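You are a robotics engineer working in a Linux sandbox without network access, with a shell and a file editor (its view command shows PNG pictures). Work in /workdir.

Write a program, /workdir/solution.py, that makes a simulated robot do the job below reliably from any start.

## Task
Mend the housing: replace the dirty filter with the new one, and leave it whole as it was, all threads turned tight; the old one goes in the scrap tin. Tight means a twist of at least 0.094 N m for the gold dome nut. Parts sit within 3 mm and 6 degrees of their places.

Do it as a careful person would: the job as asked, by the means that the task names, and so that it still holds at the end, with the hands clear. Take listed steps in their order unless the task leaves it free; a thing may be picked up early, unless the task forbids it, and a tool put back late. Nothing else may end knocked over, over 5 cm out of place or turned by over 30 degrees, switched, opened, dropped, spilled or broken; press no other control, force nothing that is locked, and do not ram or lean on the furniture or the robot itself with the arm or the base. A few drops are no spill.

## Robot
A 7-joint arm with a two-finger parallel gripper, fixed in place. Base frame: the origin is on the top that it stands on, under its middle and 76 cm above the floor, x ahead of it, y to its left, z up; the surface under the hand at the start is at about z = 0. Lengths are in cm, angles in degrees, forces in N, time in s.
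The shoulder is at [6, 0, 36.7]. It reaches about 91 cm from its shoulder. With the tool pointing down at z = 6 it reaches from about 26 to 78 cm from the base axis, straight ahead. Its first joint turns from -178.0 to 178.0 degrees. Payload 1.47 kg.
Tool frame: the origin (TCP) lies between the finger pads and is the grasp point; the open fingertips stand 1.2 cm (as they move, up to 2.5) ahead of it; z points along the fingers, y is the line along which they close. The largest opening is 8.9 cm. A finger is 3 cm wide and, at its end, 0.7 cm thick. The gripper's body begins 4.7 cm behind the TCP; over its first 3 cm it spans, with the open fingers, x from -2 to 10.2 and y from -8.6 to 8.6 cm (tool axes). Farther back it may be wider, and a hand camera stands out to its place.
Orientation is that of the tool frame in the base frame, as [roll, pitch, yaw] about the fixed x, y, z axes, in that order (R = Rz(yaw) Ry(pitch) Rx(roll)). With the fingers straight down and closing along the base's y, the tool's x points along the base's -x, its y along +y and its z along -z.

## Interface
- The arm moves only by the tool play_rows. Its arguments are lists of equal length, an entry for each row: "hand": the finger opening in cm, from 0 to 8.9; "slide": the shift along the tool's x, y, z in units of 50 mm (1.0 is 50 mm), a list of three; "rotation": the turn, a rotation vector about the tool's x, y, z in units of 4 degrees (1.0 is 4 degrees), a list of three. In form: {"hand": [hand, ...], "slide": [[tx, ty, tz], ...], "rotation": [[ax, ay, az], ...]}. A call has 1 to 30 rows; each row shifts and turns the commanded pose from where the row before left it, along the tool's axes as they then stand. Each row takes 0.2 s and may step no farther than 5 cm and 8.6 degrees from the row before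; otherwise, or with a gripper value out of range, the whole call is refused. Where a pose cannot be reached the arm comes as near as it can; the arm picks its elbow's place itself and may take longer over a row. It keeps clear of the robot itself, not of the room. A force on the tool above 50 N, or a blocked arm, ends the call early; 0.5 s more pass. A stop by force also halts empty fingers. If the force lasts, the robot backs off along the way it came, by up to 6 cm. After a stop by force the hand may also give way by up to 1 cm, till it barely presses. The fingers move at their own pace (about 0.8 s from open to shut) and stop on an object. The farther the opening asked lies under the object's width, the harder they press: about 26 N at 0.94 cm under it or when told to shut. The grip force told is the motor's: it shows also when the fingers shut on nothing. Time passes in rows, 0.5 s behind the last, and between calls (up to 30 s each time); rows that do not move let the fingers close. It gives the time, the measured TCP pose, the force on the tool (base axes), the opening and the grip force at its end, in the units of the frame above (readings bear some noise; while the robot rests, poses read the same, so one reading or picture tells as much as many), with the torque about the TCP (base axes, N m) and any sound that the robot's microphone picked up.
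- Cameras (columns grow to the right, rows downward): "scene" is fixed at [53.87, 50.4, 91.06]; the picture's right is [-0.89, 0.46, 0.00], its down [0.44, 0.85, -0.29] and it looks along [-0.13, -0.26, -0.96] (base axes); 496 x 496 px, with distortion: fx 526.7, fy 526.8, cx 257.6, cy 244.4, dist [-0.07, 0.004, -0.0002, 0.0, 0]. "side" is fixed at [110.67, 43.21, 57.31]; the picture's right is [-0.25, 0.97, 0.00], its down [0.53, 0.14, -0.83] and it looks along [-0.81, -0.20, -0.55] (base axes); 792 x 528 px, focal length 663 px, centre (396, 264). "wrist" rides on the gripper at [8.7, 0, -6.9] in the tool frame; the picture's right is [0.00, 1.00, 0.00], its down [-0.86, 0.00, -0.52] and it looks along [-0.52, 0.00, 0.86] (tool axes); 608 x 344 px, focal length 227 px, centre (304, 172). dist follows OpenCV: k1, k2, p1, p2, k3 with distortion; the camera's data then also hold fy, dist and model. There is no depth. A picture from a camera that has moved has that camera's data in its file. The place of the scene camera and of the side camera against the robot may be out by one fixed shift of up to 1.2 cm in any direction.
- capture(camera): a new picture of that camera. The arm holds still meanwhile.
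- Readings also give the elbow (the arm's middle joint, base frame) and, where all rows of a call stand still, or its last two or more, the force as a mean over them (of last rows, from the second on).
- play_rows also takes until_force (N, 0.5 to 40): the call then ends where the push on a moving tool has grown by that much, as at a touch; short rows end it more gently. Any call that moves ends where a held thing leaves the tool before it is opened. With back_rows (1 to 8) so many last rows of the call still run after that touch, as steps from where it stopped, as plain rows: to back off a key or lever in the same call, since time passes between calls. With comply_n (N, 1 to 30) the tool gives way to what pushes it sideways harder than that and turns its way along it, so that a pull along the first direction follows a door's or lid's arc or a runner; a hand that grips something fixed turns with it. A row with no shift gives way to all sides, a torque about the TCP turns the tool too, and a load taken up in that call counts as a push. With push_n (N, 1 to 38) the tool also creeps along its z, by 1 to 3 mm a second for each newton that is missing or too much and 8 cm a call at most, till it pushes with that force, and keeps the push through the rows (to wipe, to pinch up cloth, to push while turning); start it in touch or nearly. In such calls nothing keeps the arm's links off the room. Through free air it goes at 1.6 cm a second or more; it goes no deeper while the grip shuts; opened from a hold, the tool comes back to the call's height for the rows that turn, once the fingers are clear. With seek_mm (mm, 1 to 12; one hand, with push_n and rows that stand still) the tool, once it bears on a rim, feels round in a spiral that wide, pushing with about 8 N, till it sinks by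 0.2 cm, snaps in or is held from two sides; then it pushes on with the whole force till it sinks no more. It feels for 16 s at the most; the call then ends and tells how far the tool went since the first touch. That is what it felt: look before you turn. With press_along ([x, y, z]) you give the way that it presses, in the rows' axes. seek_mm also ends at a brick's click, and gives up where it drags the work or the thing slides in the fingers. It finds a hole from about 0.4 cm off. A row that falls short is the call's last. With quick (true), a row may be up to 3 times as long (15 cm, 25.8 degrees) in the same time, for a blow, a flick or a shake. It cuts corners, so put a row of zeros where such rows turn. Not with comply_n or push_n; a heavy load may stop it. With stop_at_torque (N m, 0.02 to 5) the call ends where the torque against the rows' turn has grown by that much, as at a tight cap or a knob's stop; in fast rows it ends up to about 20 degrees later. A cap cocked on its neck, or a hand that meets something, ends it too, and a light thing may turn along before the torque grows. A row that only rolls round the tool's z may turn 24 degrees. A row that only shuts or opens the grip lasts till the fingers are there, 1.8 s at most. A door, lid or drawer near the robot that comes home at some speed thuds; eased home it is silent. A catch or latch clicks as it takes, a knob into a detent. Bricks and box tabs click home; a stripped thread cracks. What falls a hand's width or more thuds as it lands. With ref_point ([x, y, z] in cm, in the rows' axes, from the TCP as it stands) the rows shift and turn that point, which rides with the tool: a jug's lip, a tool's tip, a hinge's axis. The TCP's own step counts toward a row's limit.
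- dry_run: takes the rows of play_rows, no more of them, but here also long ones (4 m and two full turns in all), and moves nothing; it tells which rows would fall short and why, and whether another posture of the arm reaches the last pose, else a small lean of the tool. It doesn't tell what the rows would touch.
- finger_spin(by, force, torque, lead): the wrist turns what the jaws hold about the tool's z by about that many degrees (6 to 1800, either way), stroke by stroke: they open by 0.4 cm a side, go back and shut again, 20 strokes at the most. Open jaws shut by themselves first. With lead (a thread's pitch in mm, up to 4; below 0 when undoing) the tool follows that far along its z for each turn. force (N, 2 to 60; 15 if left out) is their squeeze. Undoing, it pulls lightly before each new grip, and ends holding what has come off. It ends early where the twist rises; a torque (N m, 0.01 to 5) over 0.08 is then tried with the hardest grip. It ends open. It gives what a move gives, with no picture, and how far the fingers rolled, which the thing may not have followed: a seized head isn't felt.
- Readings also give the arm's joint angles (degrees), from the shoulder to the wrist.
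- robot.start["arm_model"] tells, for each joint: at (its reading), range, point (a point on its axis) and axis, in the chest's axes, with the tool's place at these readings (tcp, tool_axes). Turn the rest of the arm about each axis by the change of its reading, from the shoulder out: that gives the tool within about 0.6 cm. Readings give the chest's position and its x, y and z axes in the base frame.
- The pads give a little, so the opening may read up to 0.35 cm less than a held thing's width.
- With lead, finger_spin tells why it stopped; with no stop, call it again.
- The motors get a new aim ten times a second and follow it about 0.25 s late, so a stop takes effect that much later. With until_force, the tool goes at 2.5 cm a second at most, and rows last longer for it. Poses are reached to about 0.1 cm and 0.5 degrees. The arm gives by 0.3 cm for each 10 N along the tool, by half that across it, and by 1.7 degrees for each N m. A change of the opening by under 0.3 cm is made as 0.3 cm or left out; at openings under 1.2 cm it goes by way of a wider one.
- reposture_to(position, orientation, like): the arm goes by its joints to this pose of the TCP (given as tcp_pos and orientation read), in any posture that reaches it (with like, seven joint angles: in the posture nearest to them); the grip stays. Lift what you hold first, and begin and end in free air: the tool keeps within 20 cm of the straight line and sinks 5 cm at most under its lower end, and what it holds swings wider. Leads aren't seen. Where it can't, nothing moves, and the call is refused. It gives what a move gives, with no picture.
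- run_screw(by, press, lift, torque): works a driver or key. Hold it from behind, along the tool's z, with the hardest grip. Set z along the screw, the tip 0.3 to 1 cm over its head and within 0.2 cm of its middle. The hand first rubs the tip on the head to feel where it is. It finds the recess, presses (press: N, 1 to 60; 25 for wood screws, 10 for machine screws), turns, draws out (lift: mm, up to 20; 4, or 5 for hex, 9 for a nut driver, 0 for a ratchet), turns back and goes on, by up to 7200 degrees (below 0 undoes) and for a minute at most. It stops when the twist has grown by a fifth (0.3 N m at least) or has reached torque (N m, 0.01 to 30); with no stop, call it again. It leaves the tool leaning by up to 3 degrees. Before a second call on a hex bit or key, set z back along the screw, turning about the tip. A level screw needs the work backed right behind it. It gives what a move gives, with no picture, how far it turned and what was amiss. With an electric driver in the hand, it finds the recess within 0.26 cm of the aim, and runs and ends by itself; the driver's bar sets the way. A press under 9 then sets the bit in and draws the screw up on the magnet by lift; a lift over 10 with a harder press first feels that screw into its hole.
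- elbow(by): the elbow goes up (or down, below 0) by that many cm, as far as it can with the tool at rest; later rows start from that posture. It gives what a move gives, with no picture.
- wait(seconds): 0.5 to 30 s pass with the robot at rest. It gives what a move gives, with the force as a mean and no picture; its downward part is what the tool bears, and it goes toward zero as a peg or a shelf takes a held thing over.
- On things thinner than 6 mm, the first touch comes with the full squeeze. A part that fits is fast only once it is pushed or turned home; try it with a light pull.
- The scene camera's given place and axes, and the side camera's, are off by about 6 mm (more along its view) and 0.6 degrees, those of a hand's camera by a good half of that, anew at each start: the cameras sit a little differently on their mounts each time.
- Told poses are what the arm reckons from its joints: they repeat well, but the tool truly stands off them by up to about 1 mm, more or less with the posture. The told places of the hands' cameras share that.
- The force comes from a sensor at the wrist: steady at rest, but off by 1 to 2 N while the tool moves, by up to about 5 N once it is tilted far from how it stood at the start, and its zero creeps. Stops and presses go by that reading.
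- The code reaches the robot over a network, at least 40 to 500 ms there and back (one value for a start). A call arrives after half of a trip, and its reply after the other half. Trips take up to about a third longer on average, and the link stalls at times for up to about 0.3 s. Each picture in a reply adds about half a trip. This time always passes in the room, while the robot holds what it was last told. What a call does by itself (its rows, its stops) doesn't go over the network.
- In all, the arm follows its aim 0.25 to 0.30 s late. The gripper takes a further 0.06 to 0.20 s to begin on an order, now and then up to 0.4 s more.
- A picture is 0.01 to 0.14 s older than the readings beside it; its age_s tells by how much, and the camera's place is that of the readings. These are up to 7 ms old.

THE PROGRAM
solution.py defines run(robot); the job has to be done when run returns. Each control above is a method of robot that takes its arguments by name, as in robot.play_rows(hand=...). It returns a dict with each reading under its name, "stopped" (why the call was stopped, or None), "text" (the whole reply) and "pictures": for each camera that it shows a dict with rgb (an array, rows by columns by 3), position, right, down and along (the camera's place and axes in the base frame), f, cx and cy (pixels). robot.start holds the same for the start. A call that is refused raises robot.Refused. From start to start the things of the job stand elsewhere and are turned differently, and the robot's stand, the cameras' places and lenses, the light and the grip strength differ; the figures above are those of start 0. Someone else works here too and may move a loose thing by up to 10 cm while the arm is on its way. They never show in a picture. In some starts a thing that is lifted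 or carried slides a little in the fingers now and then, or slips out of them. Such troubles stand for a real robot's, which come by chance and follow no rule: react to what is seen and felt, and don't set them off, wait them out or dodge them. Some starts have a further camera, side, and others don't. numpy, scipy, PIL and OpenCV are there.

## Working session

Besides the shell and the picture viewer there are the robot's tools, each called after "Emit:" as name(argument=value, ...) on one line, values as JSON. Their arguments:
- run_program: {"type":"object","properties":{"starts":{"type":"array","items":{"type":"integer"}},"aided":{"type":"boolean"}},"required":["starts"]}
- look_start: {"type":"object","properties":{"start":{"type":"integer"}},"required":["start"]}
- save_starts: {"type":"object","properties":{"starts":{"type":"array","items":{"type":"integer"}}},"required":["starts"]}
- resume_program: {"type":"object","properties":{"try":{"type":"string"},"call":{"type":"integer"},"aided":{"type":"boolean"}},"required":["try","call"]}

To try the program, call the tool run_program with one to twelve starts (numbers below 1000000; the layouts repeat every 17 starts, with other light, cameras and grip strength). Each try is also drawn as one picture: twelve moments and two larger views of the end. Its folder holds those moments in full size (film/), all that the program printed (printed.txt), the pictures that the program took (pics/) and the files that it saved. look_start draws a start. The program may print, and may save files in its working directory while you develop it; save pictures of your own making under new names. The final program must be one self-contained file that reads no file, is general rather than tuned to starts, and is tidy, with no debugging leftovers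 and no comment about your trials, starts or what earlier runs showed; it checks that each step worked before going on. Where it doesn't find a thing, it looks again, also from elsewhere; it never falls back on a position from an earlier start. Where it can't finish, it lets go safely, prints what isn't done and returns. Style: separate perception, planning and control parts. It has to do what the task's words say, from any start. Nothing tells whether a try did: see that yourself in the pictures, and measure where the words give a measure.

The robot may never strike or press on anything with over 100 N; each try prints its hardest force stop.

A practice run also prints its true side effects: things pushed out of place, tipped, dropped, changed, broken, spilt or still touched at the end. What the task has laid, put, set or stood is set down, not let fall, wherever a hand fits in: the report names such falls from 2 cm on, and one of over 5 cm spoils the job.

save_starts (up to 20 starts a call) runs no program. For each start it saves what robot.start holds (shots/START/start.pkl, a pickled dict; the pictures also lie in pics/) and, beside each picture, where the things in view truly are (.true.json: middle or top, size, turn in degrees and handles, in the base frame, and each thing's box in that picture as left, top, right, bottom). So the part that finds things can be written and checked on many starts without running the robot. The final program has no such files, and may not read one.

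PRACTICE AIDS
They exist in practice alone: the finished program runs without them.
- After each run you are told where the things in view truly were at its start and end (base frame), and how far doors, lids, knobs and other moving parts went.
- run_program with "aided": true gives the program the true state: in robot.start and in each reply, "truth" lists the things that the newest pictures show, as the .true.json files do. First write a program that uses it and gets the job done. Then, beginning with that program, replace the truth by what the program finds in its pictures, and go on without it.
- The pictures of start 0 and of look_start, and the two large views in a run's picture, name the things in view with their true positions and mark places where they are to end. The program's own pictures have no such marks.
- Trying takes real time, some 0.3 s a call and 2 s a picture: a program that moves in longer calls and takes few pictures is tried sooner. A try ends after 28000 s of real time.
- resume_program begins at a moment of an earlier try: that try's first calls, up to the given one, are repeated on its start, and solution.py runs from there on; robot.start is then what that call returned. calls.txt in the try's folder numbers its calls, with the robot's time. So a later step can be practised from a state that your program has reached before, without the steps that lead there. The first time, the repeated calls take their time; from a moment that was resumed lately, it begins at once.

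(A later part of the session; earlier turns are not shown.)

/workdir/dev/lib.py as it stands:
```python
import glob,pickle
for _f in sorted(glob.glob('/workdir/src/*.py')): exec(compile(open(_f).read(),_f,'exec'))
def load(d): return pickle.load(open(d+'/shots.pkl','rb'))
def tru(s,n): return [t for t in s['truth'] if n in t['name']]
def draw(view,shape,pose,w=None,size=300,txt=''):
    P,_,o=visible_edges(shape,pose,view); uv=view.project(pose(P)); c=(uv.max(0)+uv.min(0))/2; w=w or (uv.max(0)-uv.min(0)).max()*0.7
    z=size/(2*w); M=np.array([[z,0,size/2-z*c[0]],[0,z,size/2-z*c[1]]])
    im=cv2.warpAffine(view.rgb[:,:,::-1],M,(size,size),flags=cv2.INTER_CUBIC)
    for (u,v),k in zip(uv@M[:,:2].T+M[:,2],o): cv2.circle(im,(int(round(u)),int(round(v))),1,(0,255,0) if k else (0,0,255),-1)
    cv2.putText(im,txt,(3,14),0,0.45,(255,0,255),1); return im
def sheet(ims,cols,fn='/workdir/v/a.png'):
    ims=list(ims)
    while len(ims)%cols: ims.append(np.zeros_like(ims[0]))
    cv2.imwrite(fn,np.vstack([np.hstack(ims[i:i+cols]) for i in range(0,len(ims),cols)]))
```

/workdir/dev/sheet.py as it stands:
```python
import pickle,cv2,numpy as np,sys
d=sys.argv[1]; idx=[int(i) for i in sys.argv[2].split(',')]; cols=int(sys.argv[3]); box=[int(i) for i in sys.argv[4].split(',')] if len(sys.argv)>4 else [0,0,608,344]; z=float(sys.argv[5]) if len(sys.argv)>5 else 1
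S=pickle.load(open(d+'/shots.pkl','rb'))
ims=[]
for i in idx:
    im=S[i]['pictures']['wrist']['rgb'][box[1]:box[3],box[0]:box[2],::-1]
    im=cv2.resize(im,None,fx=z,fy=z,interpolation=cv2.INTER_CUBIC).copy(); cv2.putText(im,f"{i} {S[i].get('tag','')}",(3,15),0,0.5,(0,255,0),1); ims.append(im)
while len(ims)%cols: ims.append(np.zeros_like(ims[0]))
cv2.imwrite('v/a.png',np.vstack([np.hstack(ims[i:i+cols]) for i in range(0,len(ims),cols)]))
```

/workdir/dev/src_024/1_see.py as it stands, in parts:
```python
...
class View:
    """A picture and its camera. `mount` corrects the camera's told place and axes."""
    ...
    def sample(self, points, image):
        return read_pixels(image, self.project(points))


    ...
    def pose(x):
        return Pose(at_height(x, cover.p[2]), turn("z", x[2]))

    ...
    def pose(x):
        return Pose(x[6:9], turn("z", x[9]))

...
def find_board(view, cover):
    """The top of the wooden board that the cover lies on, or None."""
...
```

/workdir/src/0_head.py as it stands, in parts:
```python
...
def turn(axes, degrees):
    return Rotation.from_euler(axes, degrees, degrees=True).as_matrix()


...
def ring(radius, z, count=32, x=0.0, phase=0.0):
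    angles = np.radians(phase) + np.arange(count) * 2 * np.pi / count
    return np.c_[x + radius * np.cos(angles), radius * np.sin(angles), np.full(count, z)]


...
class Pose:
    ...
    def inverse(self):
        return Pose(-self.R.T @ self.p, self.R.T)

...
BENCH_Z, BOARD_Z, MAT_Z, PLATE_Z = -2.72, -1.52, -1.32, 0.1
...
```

Emit:
run_program(starts=[114,115,116,117,118,119,120,121,122,123,129,131], aided=true)

```text
start 114: the program ran to its end; ended at 980 s after 597 calls; force stops 0; side effects: none; picture: runs/025_start114/film.png
truly, at the start (base frame, cm): new filter middle [35.0, 31.8, 3.2], turned 7.0 degrees; filter housing cap middle [51.2, 29.0, 6.6], turned 180.0 degrees; gold dome nut middle [54.8, 29.0, 8.2], turned 180.0 degrees; gold dome nut middle [47.6, 29.0, 8.2], turned 180.0 degrees; scrap top [74.3, 34.0, 1.6], turned 180.0 degrees; main bearing ring middle [57.6, -18.2, 12.6], turned to 0.0 degrees (shut 0.0, open 360.0); connecting rod middle [53.9, -19.1, 9.1], turned to 0.0 degrees (shut 0.0, open 360.0); crankshaft middle [57.6, -18.2, 12.3], turned 180.0 degrees; filter leaflet middle [52.8, 6.8, 13.3], turned 179.0 degrees; flywheel rotor middle [57.6, -18.2, 2.6], turned 180.0 degrees; clutch bolt middle [47.8, -28.7, 4.4], turned -170.0 degrees; clutch bolt middle [51.4, -28.1, 4.4], turned -170.0 degrees; lifter bearing ring middle [49.9, -30.2, 4.7], turned to 0.0 degrees (shut 0.0, open 360.0); clutch lifter plate middle [49.8, -30.2, 4.7], turned -170.0 degrees; worn clutch spring middle [47.8, -28.7, 2.9], turned -170.0 degrees; worn clutch spring middle [51.4, -28.1, 2.9], turned -170.0 degrees
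truly, at the end (base frame, cm): new filter middle [50.9, 28.4, 5.0], turned -31.0 degrees; filter housing cap middle [50.9, 28.5, 6.6], turned -178.0 degrees; gold dome nut middle [54.5, 28.6, 8.2], turned 36.0 degrees; gold dome nut middle [47.3, 28.3, 8.2], turned 42.0 degrees; dirty filter middle [72.5, 33.3, 3.6], turned -174.0 degrees; scrap top [74.4, 34.0, 1.6], turned 180.0 degrees; engine side cover middle [57.1, 28.7, 4.9], turned -178.0 degrees; filter parts board middle [54.1, 30.0, 0.7], turned 180.0 degrees; filter leaflet middle [52.8, 6.8, 13.3], turned 179.0 degrees; scrap tin middle [74.4, 34.0, 2.7], turned 180.0 degrees
truly, parts that move: main bearing ring turns from 0 (shut) to 360 (open) degrees: 0 at the start, 0 to 0 on the way, 0 at the end; connecting rod turns from 0 (shut) to 360 (open) degrees: 0 at the start, 0 to 0 on the way, 0 at the end; lifter bearing ring turns from 0 (shut) to 360 (open) degrees: 0 at the start, 0 to 0 on the way, 0 at the end
The nut is tightened with 0.124 N m.
The nut is tightened with 0.131 N m.
Done: the new filter is in, the nuts are tight and the dirty filter is in the tin.

start 115: the program ran to its end; ended at 203 s after 110 calls; force stops 0; side effects: none; picture: runs/025_start115/film.png
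truly, at the start (base frame, cm): new filter middle [30.3, 12.0, 3.2], turned -94.0 degrees; filter housing cap middle [41.2, 19.0, 6.6], turned 180.0 degrees; gold dome nut middle [44.8, 19.0, 8.2], turned 180.0 degrees; gold dome nut middle [37.6, 19.0, 8.2], turned 180.0 degrees; scrap top [64.3, 24.0, 1.6], turned 180.0 degrees; engine side cover middle [47.4, 19.0, 4.9], turned 180.0 degrees; filter parts board middle [44.0, 20.0, 0.7], turned 180.0 degrees; scrap tin middle [64.3, 24.0, 2.7], turned 180.0 degrees
truly, at the end (base frame, cm): new filter middle [30.3, 12.0, 3.2], turned -94.0 degrees; filter housing cap middle [41.2, 19.0, 6.6], turned 180.0 degrees; gold dome nut middle [44.8, 19.0, 8.2], turned 180.0 degrees; gold dome nut middle [37.6, 19.0, 8.9], turned 65.0 degrees; scrap top [64.3, 24.0, 1.6], turned 180.0 degrees; engine side cover middle [47.4, 19.0, 4.9], turned 180.0 degrees; filter parts board middle [44.0, 20.0, 0.7], turned 180.0 degrees; filter leaflet middle [44.2, -3.6, 13.3], turned -179.0 degrees; scrap tin middle [64.3, 24.0, 2.7], turned 180.0 degrees
Stopped, as there is no room on the board for the cap. Not done: take off the first nut; take off the second nut; take off the cap; put the dirty filter in the tin; put in the new filter; put on the cap; screw on the second nut; screw on the first nut; see that the housing is whole and tight.

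start 116: the program ran to its end; ended at 818 s after 481 calls; force stops 0; side effects: none; picture: runs/025_start116/film.png
truly, at the start (base frame, cm): new filter middle [32.1, 13.4, 3.2], turned -35.0 degrees; filter housing cap middle [41.2, 19.0, 6.6], turned 180.0 degrees; gold dome nut middle [44.8, 19.0, 8.2], turned 180.0 degrees; gold dome nut middle [37.6, 19.0, 8.2], turned 180.0 degrees; scrap top [64.3, 24.0, 1.6], turned 180.0 degrees; filter parts board middle [44.0, 20.0, 0.7], turned 180.0 degrees; engine side cover middle [47.4, 19.0, 4.9], turned 180.0 degrees
truly, at the end (base frame, cm): new filter middle [41.0, 18.6, 5.0], turned -56.0 degrees; filter housing cap middle [41.0, 18.7, 6.6], turned -178.0 degrees; gold dome nut middle [44.6, 18.7, 8.2], turned 156.0 degrees; gold dome nut middle [37.4, 18.6, 8.2], turned 41.0 degrees; dirty filter middle [64.0, 24.1, 3.6], turned -180.0 degrees; scrap top [64.4, 24.0, 1.6], turned 180.0 degrees; engine side cover middle [47.3, 18.8, 4.9], turned -179.0 degrees; filter parts board middle [44.1, 20.0, 0.7], turned 180.0 degrees; filter leaflet middle [39.5, -3.5, 13.3], turned -179.0 degrees; scrap tin middle [64.4, 24.0, 2.7], turned 180.0 degrees
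truly, parts that move: main bearing ring turns from 0 (shut) to 360 (open) degrees: 0 at the start, 0 to 0 on the way, 0 at the end; connecting rod turns from 0 (shut) to 360 (open) degrees: 0 at the start, 0 to 0 on the way, 0 at the end
The nut is tightened with 0.167 N m.
The nut is tightened with 0.157 N m.
Done: the new filter is in, the nuts are tight and the dirty filter is in the tin.

start 117: the program ran to its end; ended at 816 s after 488 calls; force stops 0; side effects: none; picture: runs/025_start117/film.png
truly, at the start (base frame, cm): new filter middle [29.6, 17.2, 3.2], turned 37.0 degrees; filter housing cap middle [41.2, 19.0, 6.6], turned 180.0 degrees; gold dome nut middle [44.8, 19.0, 8.2], turned 180.0 degrees; gold dome nut middle [37.6, 19.0, 8.2], turned 180.0 degrees; scrap top [64.3, 24.0, 1.6], turned 180.0 degrees; main bearing ring middle [47.6, -28.2, 12.6], turned to 0.0 degrees (shut 0.0, open 360.0); filter leaflet middle [45.1, -3.4, 13.3], turned 179.0 degrees; crankshaft middle [47.6, -28.2, 12.3], turned 180.0 degrees; connecting rod middle [43.9, -29.1, 9.1], turned to 0.0 degrees (shut 0.0, open 360.0); lower bearing ring middle [47.6, -28.2, 5.6], turned to 0.0 degrees (shut 0.0, open 360.0); flywheel rotor middle [47.6, -28.2, 2.6], turned 180.0 degrees; cylinder head middle [64.3, -26.7, 4.6], turned 177.0 degrees; clutch bolt middle [41.4, -38.1, 4.4], turned -170.0 degrees; clutch bolt middle [37.8, -38.7, 4.4], turned -170.0 degrees; worn clutch spring middle [41.4, -38.1, 2.9], turned -170.0 degrees; lifter bearing ring middle [39.9, -40.2, 4.7], turned to 0.0 degrees (shut 0.0, open 360.0)
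truly, at the end (base frame, cm): new filter middle [41.0, 18.4, 5.0], turned 11.0 degrees; filter housing cap middle [41.0, 18.4, 6.6], turned -178.0 degrees; gold dome nut middle [44.6, 18.6, 8.2], turned 154.0 degrees; gold dome nut middle [37.4, 18.3, 8.2], turned 99.0 degrees; dirty filter middle [64.1, 24.1, 3.6], turned -179.0 degrees; scrap top [64.4, 24.0, 1.6], turned 180.0 degrees; engine side cover middle [47.2, 18.7, 4.9], turned -178.0 degrees; filter parts board middle [44.1, 20.0, 0.7], turned 180.0 degrees; filter leaflet middle [45.1, -3.4, 13.3], turned 179.0 degrees; scrap tin middle [64.4, 24.0, 2.7], turned 180.0 degrees
truly, parts that move: main bearing ring turns from 0 (shut) to 360 (open) degrees: 0 at the start, 0 to 0 on the way, 0 at the end; connecting rod turns from 0 (shut) to 360 (open) degrees: 0 at the start, 0 to 0 on the way, 0 at the end; lower bearing ring turns from 0 (shut) to 360 (open) degrees: 0 at the start, 0 to 0 on the way, 0 at the end; lifter bearing ring turns from 0 (shut) to 360 (open) degrees: 0 at the start, 0 to 0 on the way, 0 at the end
The nut is tightened with 0.159 N m.
The nut is tightened with 0.154 N m.
Done: the new filter is in, the nuts are tight and the dirty filter is in the tin.

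start 118: the program ran to its end; ended at 823 s after 475 calls; force stops 0; side effects: none; picture: runs/025_start118/film.png
truly, at the start (base frame, cm): new filter middle [27.9, 22.5, 3.2], turned 45.0 degrees; filter housing cap middle [41.2, 19.0, 6.6], turned 180.0 degrees; gold dome nut middle [44.8, 19.0, 8.2], turned -180.0 degrees; gold dome nut middle [37.6, 19.0, 8.2], turned -180.0 degrees; scrap top [64.3, 24.0, 1.6], turned 180.0 degrees
truly, at the end (base frame, cm): new filter middle [41.1, 18.8, 5.0], turned 6.0 degrees; filter housing cap middle [41.1, 18.8, 6.6], turned -179.0 degrees; gold dome nut middle [44.7, 18.9, 8.2], turned 153.0 degrees; gold dome nut middle [37.5, 18.8, 8.2], turned 40.0 degrees; dirty filter middle [64.0, 23.9, 3.6], turned -179.0 degrees; scrap top [64.4, 24.0, 1.6], turned 180.0 degrees; engine side cover middle [47.4, 18.9, 4.9], turned -179.0 degrees; filter parts board middle [44.1, 20.0, 0.7], turned 180.0 degrees; filter leaflet middle [44.0, -4.0, 13.3], turned -180.0 degrees; scrap tin middle [64.4, 24.0, 2.7], turned 180.0 degrees
truly, parts that move: connecting rod turns from 0 (shut) to 360 (open) degrees: 0 at the start, 0 to 0 on the way, 0 at the end; lower bearing ring turns from 0 (shut) to 360 (open) degrees: 0 at the start, 0 to 0 on the way, 0 at the end; main bearing ring turns from 0 (shut) to 360 (open) degrees: 0 at the start, 0 to 0 on the way, 0 at the end
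The nut is tightened with 0.151 N m.
The nut is tightened with 0.160 N m.
Done: the new filter is in, the nuts are tight and the dirty filter is in the tin.

start 119: the program ran to its end; ended at 1132 s after 598 calls; force stops 0; side effects: none; picture: runs/025_start119/film.png
truly, at the start (base frame, cm): new filter middle [28.4, 26.1, 3.2], turned -165.0 degrees; filter housing cap middle [41.2, 19.0, 6.6], turned 180.0 degrees; gold dome nut middle [44.8, 19.0, 8.2], turned 180.0 degrees; gold dome nut middle [37.6, 19.0, 8.2], turned 180.0 degrees; scrap top [64.3, 24.0, 1.6], turned 180.0 degrees; filter leaflet middle [44.0, -4.0, 13.3], turned 180.0 degrees; main bearing ring middle [47.6, -28.2, 12.6], turned to 0.0 degrees (shut 0.0, open 360.0); crankshaft middle [47.6, -28.2, 12.3], turned 180.0 degrees; connecting rod middle [43.9, -29.1, 9.1], turned to 0.0 degrees (shut 0.0, open 360.0); engine side cover middle [47.4, 19.0, 4.9], turned 180.0 degrees; filter parts board middle [44.0, 20.0, 0.7], turned 180.0 degrees; flywheel rotor middle [47.6, -28.2, 2.6], turned 180.0 degrees; cylinder head middle [64.3, -26.7, 4.6], turned 177.0 degrees
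truly, at the end (base frame, cm): new filter middle [41.0, 18.9, 5.0], turned 146.0 degrees; filter housing cap middle [41.0, 18.8, 6.6], turned -180.0 degrees; gold dome nut middle [44.7, 18.8, 8.2], turned 151.0 degrees; gold dome nut middle [37.5, 18.8, 8.2], turned 34.0 degrees; dirty filter middle [61.8, 24.3, 3.6], turned 173.0 degrees; scrap top [63.7, 24.2, 1.6], turned 180.0 degrees; engine side cover middle [47.3, 18.8, 4.9], turned -180.0 degrees; filter parts board middle [44.1, 20.0, 0.7], turned 180.0 degrees; filter leaflet middle [44.0, -4.0, 13.3], turned 180.0 degrees; scrap tin middle [63.7, 24.2, 2.7], turned 180.0 degrees
truly, parts that move: main bearing ring turns from 0 (shut) to 360 (open) degrees: 0 at the start, 0 to 0 on the way, 0 at the end; connecting rod turns from 0 (shut) to 360 (open) degrees: 0 at the start, 0 to 0 on the way, 0 at the end
Beginning again, as the cap is not where it was.
The nut is tightened with 0.160 N m.
The nut is tightened with 0.158 N m.
Done: the new filter is in, the nuts are tight and the dirty filter is in the tin.

start 120: the program ran to its end; ended at 1227 s after 706 calls; force stops 0; side effects: none; picture: runs/025_start120/film.png
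truly, at the start (base frame, cm): new filter middle [28.2, 21.6, 3.2], turned -158.0 degrees; filter housing cap middle [41.2, 19.0, 6.6], turned 180.0 degrees; gold dome nut middle [44.8, 19.0, 8.2], turned 180.0 degrees; gold dome nut middle [37.6, 19.0, 8.2], turned 180.0 degrees; scrap top [64.3, 24.0, 1.6], turned 180.0 degrees; engine side cover middle [47.4, 19.0, 4.9], turned 180.0 degrees; filter leaflet middle [44.0, -4.0, 13.3], turned 180.0 degrees; filter parts board middle [44.0, 20.0, 0.7], turned 180.0 degrees; scrap tin middle [64.3, 24.0, 2.7], turned 180.0 degrees
truly, at the end (base frame, cm): new filter middle [40.7, 18.0, 5.0], turned 169.0 degrees; filter housing cap middle [40.7, 18.0, 6.6], turned -177.0 degrees; gold dome nut middle [44.3, 18.2, 8.2], turned 31.0 degrees; gold dome nut middle [37.1, 17.8, 8.2], turned 32.0 degrees; dirty filter middle [64.0, 24.1, 3.6], turned -179.0 degrees; scrap top [64.4, 24.0, 1.6], turned 180.0 degrees; engine side cover middle [46.9, 18.4, 4.9], turned -177.0 degrees; filter parts board middle [44.1, 20.0, 0.7], turned 180.0 degrees; filter leaflet middle [44.0, -4.0, 13.3], turned 180.0 degrees; scrap tin middle [64.4, 24.0, 2.7], turned 180.0 degrees
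Beginning again, as the new filter is not where it was.
The nut is tightened with 0.121 N m.
The nut is tightened with 0.144 N m.
Done: the new filter is in, the nuts are tight and the dirty filter is in the tin.

start 121: the program ran to its end; ended at 856 s after 499 calls; force stops 0; side effects: none; picture: runs/025_start121/film.png
truly, at the start (base frame, cm): new filter middle [30.3, 24.8, 3.2], turned -52.0 degrees; filter housing cap middle [41.2, 19.0, 6.6], turned 180.0 degrees; gold dome nut middle [44.8, 19.0, 8.2], turned 180.0 degrees; gold dome nut middle [37.6, 19.0, 8.2], turned 180.0 degrees; scrap top [64.3, 24.0, 1.6], turned 180.0 degrees; filter parts board middle [44.0, 20.0, 0.7], turned 180.0 degrees; engine side cover middle [47.4, 19.0, 4.9], turned 180.0 degrees
truly, at the end (base frame, cm): new filter middle [41.3, 18.8, 5.0], turned -102.0 degrees; filter housing cap middle [41.4, 18.8, 6.6], turned -180.0 degrees; gold dome nut middle [45.0, 18.9, 8.2], turned 35.0 degrees; gold dome nut middle [37.8, 18.8, 8.2], turned -9.0 degrees; dirty filter middle [64.0, 24.2, 3.6], turned -180.0 degrees; scrap top [64.5, 24.0, 1.6], turned 180.0 degrees; engine side cover middle [47.7, 18.9, 4.9], turned -179.0 degrees; filter parts board middle [44.2, 20.0, 0.7], turned 180.0 degrees; filter leaflet middle [44.7, -3.4, 13.3], turned 179.0 degrees; scrap tin middle [64.5, 24.0, 2.7], turned 180.0 degrees
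The nut is tightened with 0.151 N m.
The nut is tightened with 0.165 N m.
Done: the new filter is in, the nuts are tight and the dirty filter is in the tin.

start 122: the program ran to its end; ended at 898 s after 504 calls; force stops 0; side effects: none; picture: runs/025_start122/film.png
truly, at the start (base frame, cm): new filter middle [24.6, 17.7, 3.2], turned 47.0 degrees; filter housing cap middle [41.2, 19.0, 6.6], turned 180.0 degrees; gold dome nut middle [44.8, 19.0, 8.2], turned 180.0 degrees; gold dome nut middle [37.6, 19.0, 8.2], turned 180.0 degrees; scrap top [64.3, 24.0, 1.6], turned 180.0 degrees; main bearing ring middle [47.6, -28.2, 12.6], turned to 0.0 degrees (shut 0.0, open 360.0); filter leaflet middle [44.0, -4.0, 13.3], turned 180.0 degrees; connecting rod middle [43.9, -29.1, 9.1], turned to 0.0 degrees (shut 0.0, open 360.0); crankshaft middle [47.6, -28.2, 12.3], turned 180.0 degrees; flywheel rotor middle [47.6, -28.2, 2.6], turned 180.0 degrees; clutch bolt middle [41.4, -38.1, 4.4], turned -170.0 degrees; clutch bolt middle [37.8, -38.7, 4.4], turned -170.0 degrees; lifter bearing ring middle [39.9, -40.2, 4.7], turned to 0.0 degrees (shut 0.0, open 360.0); clutch lifter plate middle [39.8, -40.2, 4.7], turned -170.0 degrees; worn clutch spring middle [41.4, -38.1, 2.9], turned -170.0 degrees; worn clutch spring middle [37.8, -38.7, 2.9], turned -170.0 degrees
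truly, at the end (base frame, cm): new filter middle [41.3, 19.0, 5.0], turned 3.0 degrees; filter housing cap middle [41.3, 19.0, 6.6], turned 179.0 degrees; gold dome nut middle [44.9, 19.0, 8.2], turned 33.0 degrees; gold dome nut middle [37.7, 19.0, 8.2], turned 37.0 degrees; dirty filter middle [63.9, 24.3, 3.6], turned 180.0 degrees; scrap top [64.4, 24.0, 1.6], turned 180.0 degrees; engine side cover middle [47.6, 19.0, 4.9], turned -180.0 degrees; filter parts board middle [44.1, 20.1, 0.7], turned 180.0 degrees; filter leaflet middle [44.0, -4.0, 13.3], turned 180.0 degrees; scrap tin middle [64.4, 24.0, 2.7], turned 180.0 degrees
truly, parts that move: main bearing ring turns from 0 (shut) to 360 (open) degrees: 0 at the start, 0 to 0 on the way, 0 at the end; connecting rod turns from 0 (shut) to 360 (open) degrees: 0 at the start, 0 to 0 on the way, 0 at the end; lifter bearing ring turns from 0 (shut) to 360 (open) degrees: 0 at the start, 0 to 0 on the way, 0 at the end
The nut is tightened with 0.175 N m.
The nut is tightened with 0.155 N m.
Done: the new filter is in, the nuts are tight and the dirty filter is in the tin.

start 123: the program ran to its end; ended at 928 s after 566 calls; force stops 0; side effects: none; picture: runs/025_start123/film.png
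truly, at the start (base frame, cm): new filter middle [33.0, 25.4, 3.2], turned -91.0 degrees; filter housing cap middle [41.2, 19.0, 6.6], turned 180.0 degrees; gold dome nut middle [44.8, 19.0, 8.2], turned 180.0 degrees; gold dome nut middle [37.6, 19.0, 8.2], turned 180.0 degrees; scrap top [64.3, 24.0, 1.6], turned 180.0 degrees; filter leaflet middle [44.0, -4.0, 13.3], turned 180.0 degrees; engine side cover middle [47.4, 19.0, 4.9], turned 180.0 degrees; filter parts board middle [44.0, 20.0, 0.7], turned 180.0 degrees; scrap tin middle [64.3, 24.0, 2.7], turned 180.0 degrees; main bearing ring middle [47.6, -28.2, 12.6], turned to 0.0 degrees (shut 0.0, open 360.0); crankshaft middle [47.6, -28.2, 12.3], turned 180.0 degrees
truly, at the end (base frame, cm): new filter middle [40.9, 18.3, 5.0], turned -131.0 degrees; filter housing cap middle [40.9, 18.3, 6.6], turned -178.0 degrees; gold dome nut middle [44.5, 18.4, 8.2], turned 34.0 degrees; gold dome nut middle [37.3, 18.2, 8.2], turned 15.0 degrees; dirty filter middle [63.9, 24.0, 3.6], turned -180.0 degrees; scrap top [64.4, 24.0, 1.6], turned 180.0 degrees; engine side cover middle [47.1, 18.5, 4.9], turned -178.0 degrees; filter parts board middle [44.1, 20.0, 0.7], turned 180.0 degrees; filter leaflet middle [44.0, -4.0, 13.3], turned 180.0 degrees; scrap tin middle [64.4, 24.0, 2.7], turned 180.0 degrees
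truly, parts that move: main bearing ring turns from 0 (shut) to 360 (open) degrees: 0 at the start, 0 to 0 on the way, 0 at the end
The nut is tightened with 0.170 N m.
The nut is tightened with 0.147 N m.
Done: the new filter is in, the nuts are tight and the dirty filter is in the tin.

start 129: the program ran to its end; ended at 1032 s after 581 calls; force stops 0; side effects: none; picture: runs/025_start129/film.png
truly, at the start (base frame, cm): new filter middle [34.6, 9.6, 3.2], turned -133.0 degrees; filter housing cap middle [46.2, 4.0, 6.6], turned 180.0 degrees; gold dome nut middle [49.8, 4.0, 8.2], turned 180.0 degrees; gold dome nut middle [42.6, 4.0, 8.2], turned 180.0 degrees; scrap top [69.3, 9.0, 1.6], turned 180.0 degrees; engine side cover middle [52.4, 4.0, 4.9], turned 180.0 degrees; filter parts board middle [49.0, 5.0, 0.7], turned 180.0 degrees; scrap tin middle [69.3, 9.0, 2.7], turned 180.0 degrees
truly, at the end (base frame, cm): new filter middle [45.8, 3.6, 5.0], turned -156.0 degrees; filter housing cap middle [45.8, 3.7, 6.6], turned -179.0 degrees; gold dome nut middle [49.3, 3.7, 8.2], turned 10.0 degrees; gold dome nut middle [42.1, 3.5, 8.2], turned -47.0 degrees; dirty filter middle [69.0, 9.0, 3.5], turned 90.0 degrees; scrap top [69.4, 9.0, 1.6], turned 180.0 degrees; engine side cover middle [52.0, 3.8, 4.9], turned -179.0 degrees; filter parts board middle [49.1, 5.0, 0.7], turned 180.0 degrees; filter leaflet middle [46.7, -18.8, 13.3], turned 179.0 degrees; scrap tin middle [69.4, 9.0, 2.7], turned 180.0 degrees
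truly, parts that move: connecting rod turns from 0 (shut) to 360 (open) degrees: 0 at the start, 0 to 0 on the way, 0 at the end
Beginning again, as the cap slipped out of the fingers.
Beginning again, as the dirty filter slipped out of the fingers.
Beginning again, as the dirty filter slipped out of the fingers.
The nut is tightened with 0.165 N m.
The nut is tightened with 0.158 N m.
Done: the new filter is in, the nuts are tight and the dirty filter is in the tin.

start 131: the program ran to its end; ended at 824 s after 494 calls; force stops 0; side effects: none; picture: runs/025_start131/film.png
truly, at the start (base frame, cm): new filter middle [35.0, 31.8, 3.2], turned 7.0 degrees; filter housing cap middle [51.2, 29.0, 6.6], turned 180.0 degrees; gold dome nut middle [54.8, 29.0, 8.2], turned 180.0 degrees; gold dome nut middle [47.6, 29.0, 8.2], turned 180.0 degrees; scrap top [74.3, 34.0, 1.6], turned 180.0 degrees; filter leaflet middle [52.8, 6.8, 13.3], turned 179.0 degrees; main bearing ring middle [57.6, -18.2, 12.6], turned to 0.0 degrees (shut 0.0, open 360.0); engine side cover middle [57.4, 29.0, 4.9], turned 180.0 degrees; connecting rod middle [53.9, -19.1, 9.1], turned to 0.0 degrees (shut 0.0, open 360.0); crankshaft middle [57.6, -18.2, 12.3], turned 180.0 degrees; filter parts board middle [54.0, 30.0, 0.7], turned 180.0 degrees; flywheel rotor middle [57.6, -18.2, 2.6], turned 180.0 degrees
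truly, at the end (base frame, cm): new filter middle [51.0, 28.6, 5.0], turned -36.0 degrees; filter housing cap middle [51.0, 28.6, 6.6], turned -179.0 degrees; gold dome nut middle [54.6, 28.7, 8.2], turned 38.0 degrees; gold dome nut middle [47.4, 28.6, 8.2], turned 41.0 degrees; dirty filter middle [72.5, 33.3, 3.6], turned -176.0 degrees; scrap top [74.3, 34.0, 1.6], turned 180.0 degrees; engine side cover middle [57.3, 28.8, 4.9], turned -179.0 degrees; filter parts board middle [54.0, 30.0, 0.7], turned 180.0 degrees; filter leaflet middle [52.8, 6.8, 13.3], turned 179.0 degrees; scrap tin middle [74.3, 34.0, 2.7], turned 180.0 degrees
truly, parts that move: main bearing ring turns from 0 (shut) to 360 (open) degrees: 0 at the start, 0 to 0 on the way, 0 at the end; connecting rod turns from 0 (shut) to 360 (open) degrees: 0 at the start, 0 to 0 on the way, 0 at the end
The nut is tightened with 0.166 N m.
The nut is tightened with 0.156 N m.
Done: the new filter is in, the nuts are tight and the dirty filter is in the tin.
```

```bash
cd /workdir && cat > dev/t10.py <<'E'
exec(open('dev/lib.py').read())
import sys,re
ims=[]
for d in sorted(glob.glob('runs/02[35]_start*')):
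    S=load(d); m=S[-1]['mount']
    V=[View(s['pictures']['wrist'],m) for s in S[:7]]
    L=open(d+'/log.txt').read(); c=re.search(r'cover \(array\(\[(.*?)\]\), (\S+)\)',L)
    cover=Pose(np.array(c[1].split(','),float),turn('z',float(c[2])))
    out=[]
    for v in V[:2]:
        b=find_board(v,cover); out.append(b and (np.round(cover.inverse()(b.pose.p)[:2],1).tolist(),b.half.round(1).tolist(),round(b.pose.yaw,1)))
    print(d[5:],out)
E
python3 dev/t10.py
```

```text
023_start101 [([2.8, 1.0], [25.5, 11.5], 0.0), ([2.8, 1.0], [25.2, 11.5], 0.0)]
023_start102 [([2.8, 1.0], [25.5, 11.5], -0.0), ([2.6, 0.9], [25.3, 11.5], 0.4)]
023_start105 [([2.8, 1.0], [25.2, 11.5], -0.0), ([2.5, 1.0], [25.0, 11.5], -0.0)]
023_start106 [([2.6, 1.0], [25.4, 11.5], -0.0), ([2.5, 1.0], [25.3, 11.5], -0.0)]
023_start107 [([2.9, 1.0], [25.4, 11.5], -0.0), ([2.8, 1.0], [25.3, 11.5], -0.0)]
023_start108 [([2.7, 1.0], [25.6, 11.7], -0.4), ([2.6, 1.0], [25.4, 11.5], 0.0)]
023_start109 [([2.7, 1.0], [25.2, 11.5], 0.0), ([2.6, 1.1], [25.1, 11.4], 0.0)]
023_start110 [([2.9, 1.0], [25.4, 11.5], 0.0), ([2.8, 1.0], [25.2, 11.5], 0.0)]Traceback (most recent call last):
  File "/workdir/dev/t10.py", line 5, in <module>
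    S=load(d); m=S[-1]['mount']
                 ~^^^^
IndexError: list index out of range
```

```bash
cd /workdir && python3 dev/sheet.py runs/025_start115 0,1,2,3 2
```

```text
(no output)
```

View /workdir/v/a.png

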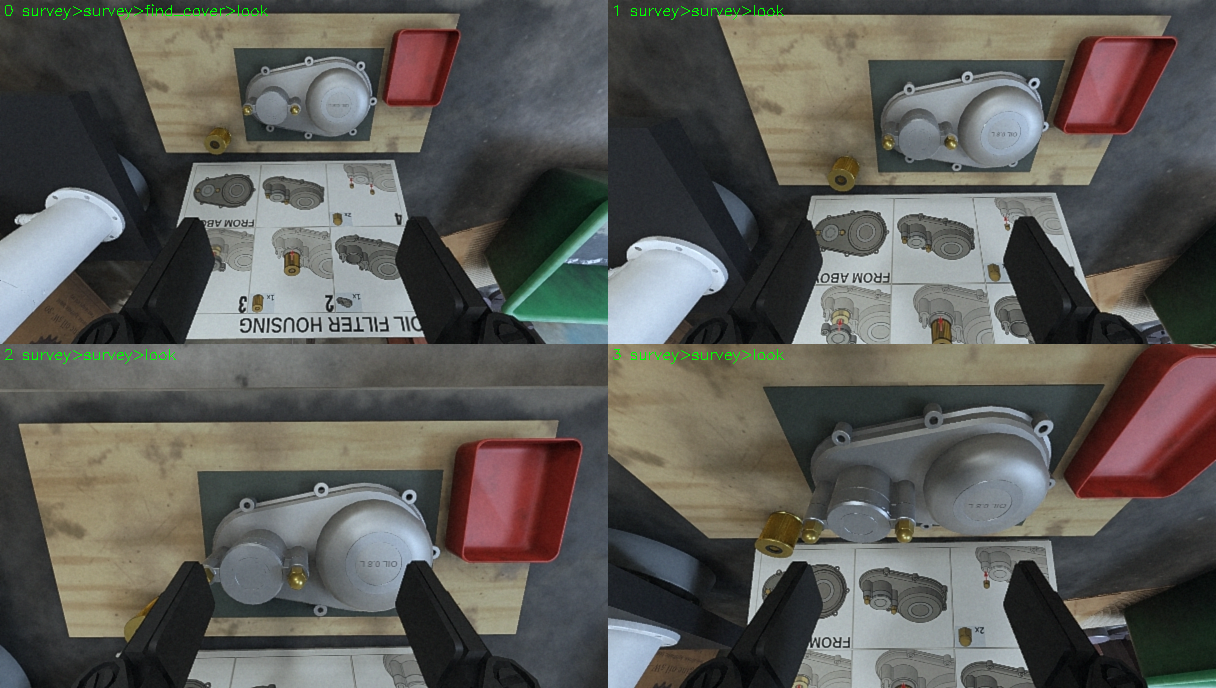

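```bash
cd /workdir && cat > dev/t10.py <<'E'
exec(open('dev/lib.py').read())
import sys,re
ims=[]
for d in sorted(glob.glob('runs/02[35]_start*')):
    S=load(d)
    if len(S)<8: continue
    m=S[-1]['mount']
    V=[View(s['pictures']['wrist'],m) for s in S[:7]]
    L=open(d+'/log.txt').read(); c=re.search(r'cover \(array\(\[(.*?)\]\), (\S+)\)',L)
    cover=Pose(np.array(c[1].split(','),float),turn('z',float(c[2])))
    out=[]
    for v in V[:2]:
        b=find_board(v,cover); out.append(b and (np.round(cover.inverse()(b.pose.p)[:2],1).tolist(),b.half.round(1).tolist(),round(b.pose.yaw,1)))
    pts=cover(np.array([[(x,y,BOARD_Z) for x in np.arange(-20,-8,.5) for y in np.arange(-3,10,.5)]]))
    rgb=V[1].sample(pts,V[1].rgb)[0].astype(float)
    print(d[5:],out,np.median(rgb,0),np.percentile(np.log(rgb[:,0]/rgb[:,2]),[5,50,95]).round(2))
E
python3 dev/t10.py
```

```text
023_start101 [([2.8, 1.0], [25.5, 11.5], 0.0), ([2.8, 1.0], [25.2, 11.5], 0.0)] [154. 124.  90.] [0.46 0.52 1.03]
023_start102 [([2.8, 1.0], [25.5, 11.5], -0.0), ([2.6, 0.9], [25.3, 11.5], 0.4)] [139. 111.  82.] [0.49 0.53 1.03]
023_start105 [([2.8, 1.0], [25.2, 11.5], -0.0), ([2.5, 1.0], [25.0, 11.5], -0.0)] [181. 152. 110.] [0.42 0.48 1.15]
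023_start106 [([2.6, 1.0], [25.4, 11.5], -0.0), ([2.5, 1.0], [25.3, 11.5], -0.0)] [147. 121.  91.] [0.4  0.46 0.92]
023_start107 [([2.9, 1.0], [25.4, 11.5], -0.0), ([2.8, 1.0], [25.3, 11.5], -0.0)] [178.5 148.  109. ] [0.44 0.49 0.57]
023_start108 [([2.7, 1.0], [25.6, 11.7], -0.4), ([2.6, 1.0], [25.4, 11.5], 0.0)] [186.5 147.  100.5] [0.55 0.6  1.15]
023_start109 [([2.7, 1.0], [25.2, 11.5], 0.0), ([2.6, 1.1], [25.1, 11.4], 0.0)] [155. 131.  96.] [0.43 0.47 0.56]
023_start110 [([2.9, 1.0], [25.4, 11.5], 0.0), ([2.8, 1.0], [25.2, 11.5], 0.0)] [174.  144.  102.5] [0.44 0.52 1.15]
023_start112 [([2.4, 1.0], [25.1, 11.5], -0.0), ([1.8, 1.0], [24.5, 11.5], -0.0)] [171. 142. 110.] [0.38 0.43 0.94]
023_start113 [([2.9, 1.0], [25.4, 11.5], -0.0), ([2.8, 1.0], [25.3, 11.5], -0.0)] [170. 142. 103.] [0.42 0.49 1.  ]
023_start114 [([2.6, 1.0], [25.4, 11.5], -0.0), ([2.8, 1.0], [25.2, 11.5], -0.0)] [162.5 135.5  98. ] [0.41 0.47 1.05]
025_start114 [([2.6, 1.0], [25.4, 11.5], 0.0), ([2.8, 1.0], [25.2, 11.5], -0.0)] [162. 136.  99.] [0.41 0.48 1.06]
025_start115 [([-15.4, -6.6], [6.4, 2.9], -22.8), ([-15.3, -6.8], [6.2, 3.1], -27.3)] [147.5 138.  111. ] [0.24 0.27 0.36]
025_start116 [([2.8, 1.0], [25.5, 11.5], -0.0), ([2.6, 1.0], [25.4, 11.5], -0.0)] [208. 162. 116.] [0.52 0.58 0.68]
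025_start117 [([2.8, 1.0], [25.2, 11.5], 0.0), ([2.5, 0.9], [25.3, 11.5], 0.4)] [157. 131.  97.] [0.42 0.47 0.99]
025_start118 [([2.9, 1.1], [25.4, 11.6], -0.0), ([2.7, 1.0], [25.2, 11.5], -0.0)] [183.5 146.   98. ] [0.54 0.6  1.11]
025_start119 [([2.7, 1.1], [25.3, 11.4], 0.4), ([2.8, 1.1], [25.2, 11.4], -0.0)] [156. 132.  99.] [0.4  0.44 0.96]
025_start120 [([-7.9, 0.9], [14.8, 11.2], -0.7), ([-8.5, 1.0], [14.0, 11.2], -0.0)] [162. 147. 111.] [0.29 0.35 0.86]
025_start121 [([2.9, 1.0], [25.4, 11.5], -0.0), ([2.8, 1.0], [25.3, 11.5], -0.0)] [149. 126.  95.] [0.41 0.44 0.94]
025_start122 [([2.8, 1.0], [25.5, 11.5], 0.0), ([2.8, 1.0], [25.2, 11.5], 0.0)] [182. 154. 109.] [0.43 0.5  1.15]
025_start123 [([2.7, 1.0], [25.2, 11.5], -0.0), ([2.7, 1.0], [25.2, 11.5], -0.0)] [174. 143. 102.] [0.46 0.51 0.96]
025_start129 [([1.8, 1.1], [24.2, 11.4], 0.0), ([1.6, 1.1], [24.1, 11.4], 0.0)] [168. 148. 113.] [0.32 0.38 0.88]
025_start131 [([2.8, 1.0], [25.3, 11.5], -0.0), ([2.8, 1.0], [25.3, 11.5], -0.0)] [171. 141. 102.] [0.44 0.5  1.07]
```

```bash
cd /workdir && cat > dev/t11.py <<'E'
exec(open('dev/lib.py').read())
import sys,re
def setup(d):
    S=load(d)
    if len(S)<8: return None
    m=S[-1]['mount']
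    L=open(d+'/log.txt').read(); c=re.search(r'cover \(array\(\[(.*?)\]\), (\S+)\)',L)
    return S,m,Pose(np.array(c[1].split(','),float),turn('z',float(c[2])))
if __name__=='__main__':
  for d in sorted(glob.glob('runs/02[35]_start*')):
    r=setup(d)
    if not r: continue
    S,m,cover=r
    out=[]
    for k in (0,1,4):
        v=View(S[k]['pictures']['wrist'],m)
        g=np.median(v.sample(cover(np.vstack([ring(r,2.7,32,10.6) for r in (1.5,2.5,3.5)]))[None],v.rgb)[0].astype(float),0)
        pts=cover(np.array([[(x,y,BOARD_Z) for x in np.arange(-12,-6,.5) for y in np.arange(-8,10,.5)]]))
        w=np.median(v.sample(pts,v.rgb)[0].astype(float),0)
        out.append(f'dome {g[1]:.0f} {np.log(g[0]/g[1]):+.2f} {np.log(g[2]/g[1]):+.2f} wood {w[1]/g[1]:.2f} {np.log(w[0]/w[1]/g[0]*g[1]):+.2f} {np.log(w[2]/w[1]/g[2]*g[1]):+.2f}')
    print(d[9:],' | '.join(out))
E
python3 dev/t11.py
```

```text
start101 dome 175 +0.06 -0.04 wood 0.71 +0.16 -0.27 | dome 172 +0.04 -0.02 wood 0.60 +0.18 -0.30 | dome 159 +0.07 -0.04 wood 0.78 +0.11 -0.11
start102 dome 158 +0.06 -0.05 wood 0.69 +0.16 -0.26 | dome 170 +0.04 -0.03 wood 0.60 +0.18 -0.28 | dome 134 +0.08 -0.07 wood 0.79 +0.11 -0.15
start105 dome 193 +0.04 -0.03 wood 0.74 +0.16 -0.27 | dome 204 +0.01 -0.02 wood 0.64 +0.18 -0.27 | dome 157 +0.05 -0.05 wood 0.83 +0.13 -0.15
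start106 dome 182 +0.03 -0.01 wood 0.66 +0.17 -0.27 | dome 172 -0.01 +0.01 wood 0.58 +0.19 -0.29 | dome 172 +0.05 -0.02 wood 0.72 +0.02 -0.13
start107 dome 178 +0.07 -0.03 wood 0.71 +0.15 -0.26 | dome 192 +0.06 -0.02 wood 0.60 +0.15 -0.27 | dome 167 +0.07 -0.05 wood 0.79 +0.08 -0.12
start108 dome 192 +0.07 -0.10 wood 0.73 +0.19 -0.27 | dome 199 +0.06 -0.06 wood 0.63 +0.19 -0.32 | dome 180 +0.10 -0.12 wood 0.76 +0.13 -0.11
start109 dome 178 +0.04 -0.04 wood 0.76 +0.14 -0.26 | dome 170 +0.02 -0.02 wood 0.61 +0.17 -0.27 | dome 133 +0.05 -0.05 wood 0.82 +0.07 -0.12
start110 dome 203 +0.06 -0.06 wood 0.75 +0.14 -0.27 | dome 196 +0.05 -0.04 wood 0.67 +0.17 -0.28 | dome 165 +0.08 -0.07 wood 0.85 +0.12 -0.14
start112 dome 196 +0.04 -0.01 wood 0.72 +0.15 -0.23 | dome 201 +0.03 +0.00 wood 0.65 +0.16 -0.24 | dome 166 +0.06 -0.01 wood 0.84 +0.06 -0.17
start113 dome 212 +0.04 -0.03 wood 0.70 +0.17 -0.27 | dome 200 +0.03 -0.02 wood 0.60 +0.18 -0.30 | dome 176 +0.03 -0.04 wood 0.82 +0.09 -0.17
start114 dome 214 +0.03 -0.02 wood 0.76 +0.13 -0.29 | dome 192 +0.01 +0.00 wood 0.64 +0.19 -0.30 | dome 185 +0.04 -0.04 wood 0.81 +0.12 -0.13
start114 dome 216 +0.03 -0.03 wood 0.75 +0.13 -0.29 | dome 192 +0.02 +0.00 wood 0.64 +0.18 -0.30 | dome 186 +0.04 -0.04 wood 0.81 +0.12 -0.14
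start115 dome 157 -0.07 +0.06 wood 0.72 +0.17 -0.26 | dome 170 -0.09 +0.08 wood 0.63 +0.17 -0.29 | dome 134 -0.05 +0.04 wood 0.86 +0.02 -0.11
start116 dome 181 +0.13 -0.06 wood 0.72 +0.16 -0.27 | dome 196 +0.13 -0.05 wood 0.63 +0.17 -0.27 | dome 164 +0.14 -0.07 wood 0.83 +0.09 -0.12
start117 dome 164 +0.03 -0.02 wood 0.64 +0.19 -0.29 | dome 172 +0.01 +0.01 wood 0.57 +0.18 -0.31 | dome 145 +0.06 -0.04 wood 0.83 +0.03 -0.09
start118 dome 180 +0.07 -0.08 wood 0.68 +0.19 -0.31 | dome 200 +0.05 -0.06 wood 0.60 +0.19 -0.32 | dome 158 +0.09 -0.11 wood 0.77 +0.13 -0.13
start119 dome 194 +0.01 -0.01 wood 0.70 +0.17 -0.26 | dome 191 -0.02 +0.01 wood 0.62 +0.18 -0.29 | dome 156 +0.03 -0.04 wood 0.73 +0.10 -0.16
start120 dome 200 -0.05 +0.02 wood 0.70 +0.17 -0.27 | dome 192 -0.06 +0.05 wood 0.61 +0.19 -0.29 | dome 190 -0.04 +0.01 wood 0.79 +0.12 -0.12
start121 dome 164 +0.02 -0.02 wood 0.67 +0.15 -0.25 | dome 180 +0.00 -0.01 wood 0.61 +0.16 -0.29 | dome 148 +0.02 -0.01 wood 0.78 +0.04 -0.17
start122 dome 192 +0.05 -0.05 wood 0.78 +0.14 -0.27 | dome 201 +0.03 -0.03 wood 0.64 +0.19 -0.29 | dome 176 +0.05 -0.06 wood 0.82 +0.13 -0.12
start123 dome 167 +0.06 -0.05 wood 0.69 +0.15 -0.30 | dome 192 +0.03 -0.03 wood 0.61 +0.19 -0.31 | dome 190 +0.06 -0.06 wood 0.76 +0.06 -0.21
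start129 dome 198 +0.00 +0.01 wood 0.72 +0.15 -0.27 | dome 205 -0.01 +0.01 wood 0.64 +0.16 -0.26 | dome 184 +0.01 +0.01 wood 0.78 +0.06 -0.16
start131 dome 202 +0.05 -0.05 wood 0.77 +0.16 -0.25 | dome 198 +0.02 -0.02 wood 0.65 +0.18 -0.28 | dome 176 +0.06 -0.06 wood 0.82 +0.12 -0.13
```

```bash
cd /workdir && cat > dev/t12.py <<'E'
exec(open('dev/lib.py').read())
ims=[]
for d in sorted(glob.glob('runs/02[35]_start*')):
    S=load(d)
    if len(S)<8 or d.endswith('023_start114'): continue
    im=cv2.resize(S[0]['pictures']['wrist']['rgb'][:220,60:548,::-1],None,fx=.55,fy=.55,interpolation=cv2.INTER_AREA); cv2.putText(im,d[-3:],(3,14),0,.5,(0,255,0),1); ims.append(im)
sheet(ims,5)
E
python3 dev/t12.py
```

```text
(no output)
```

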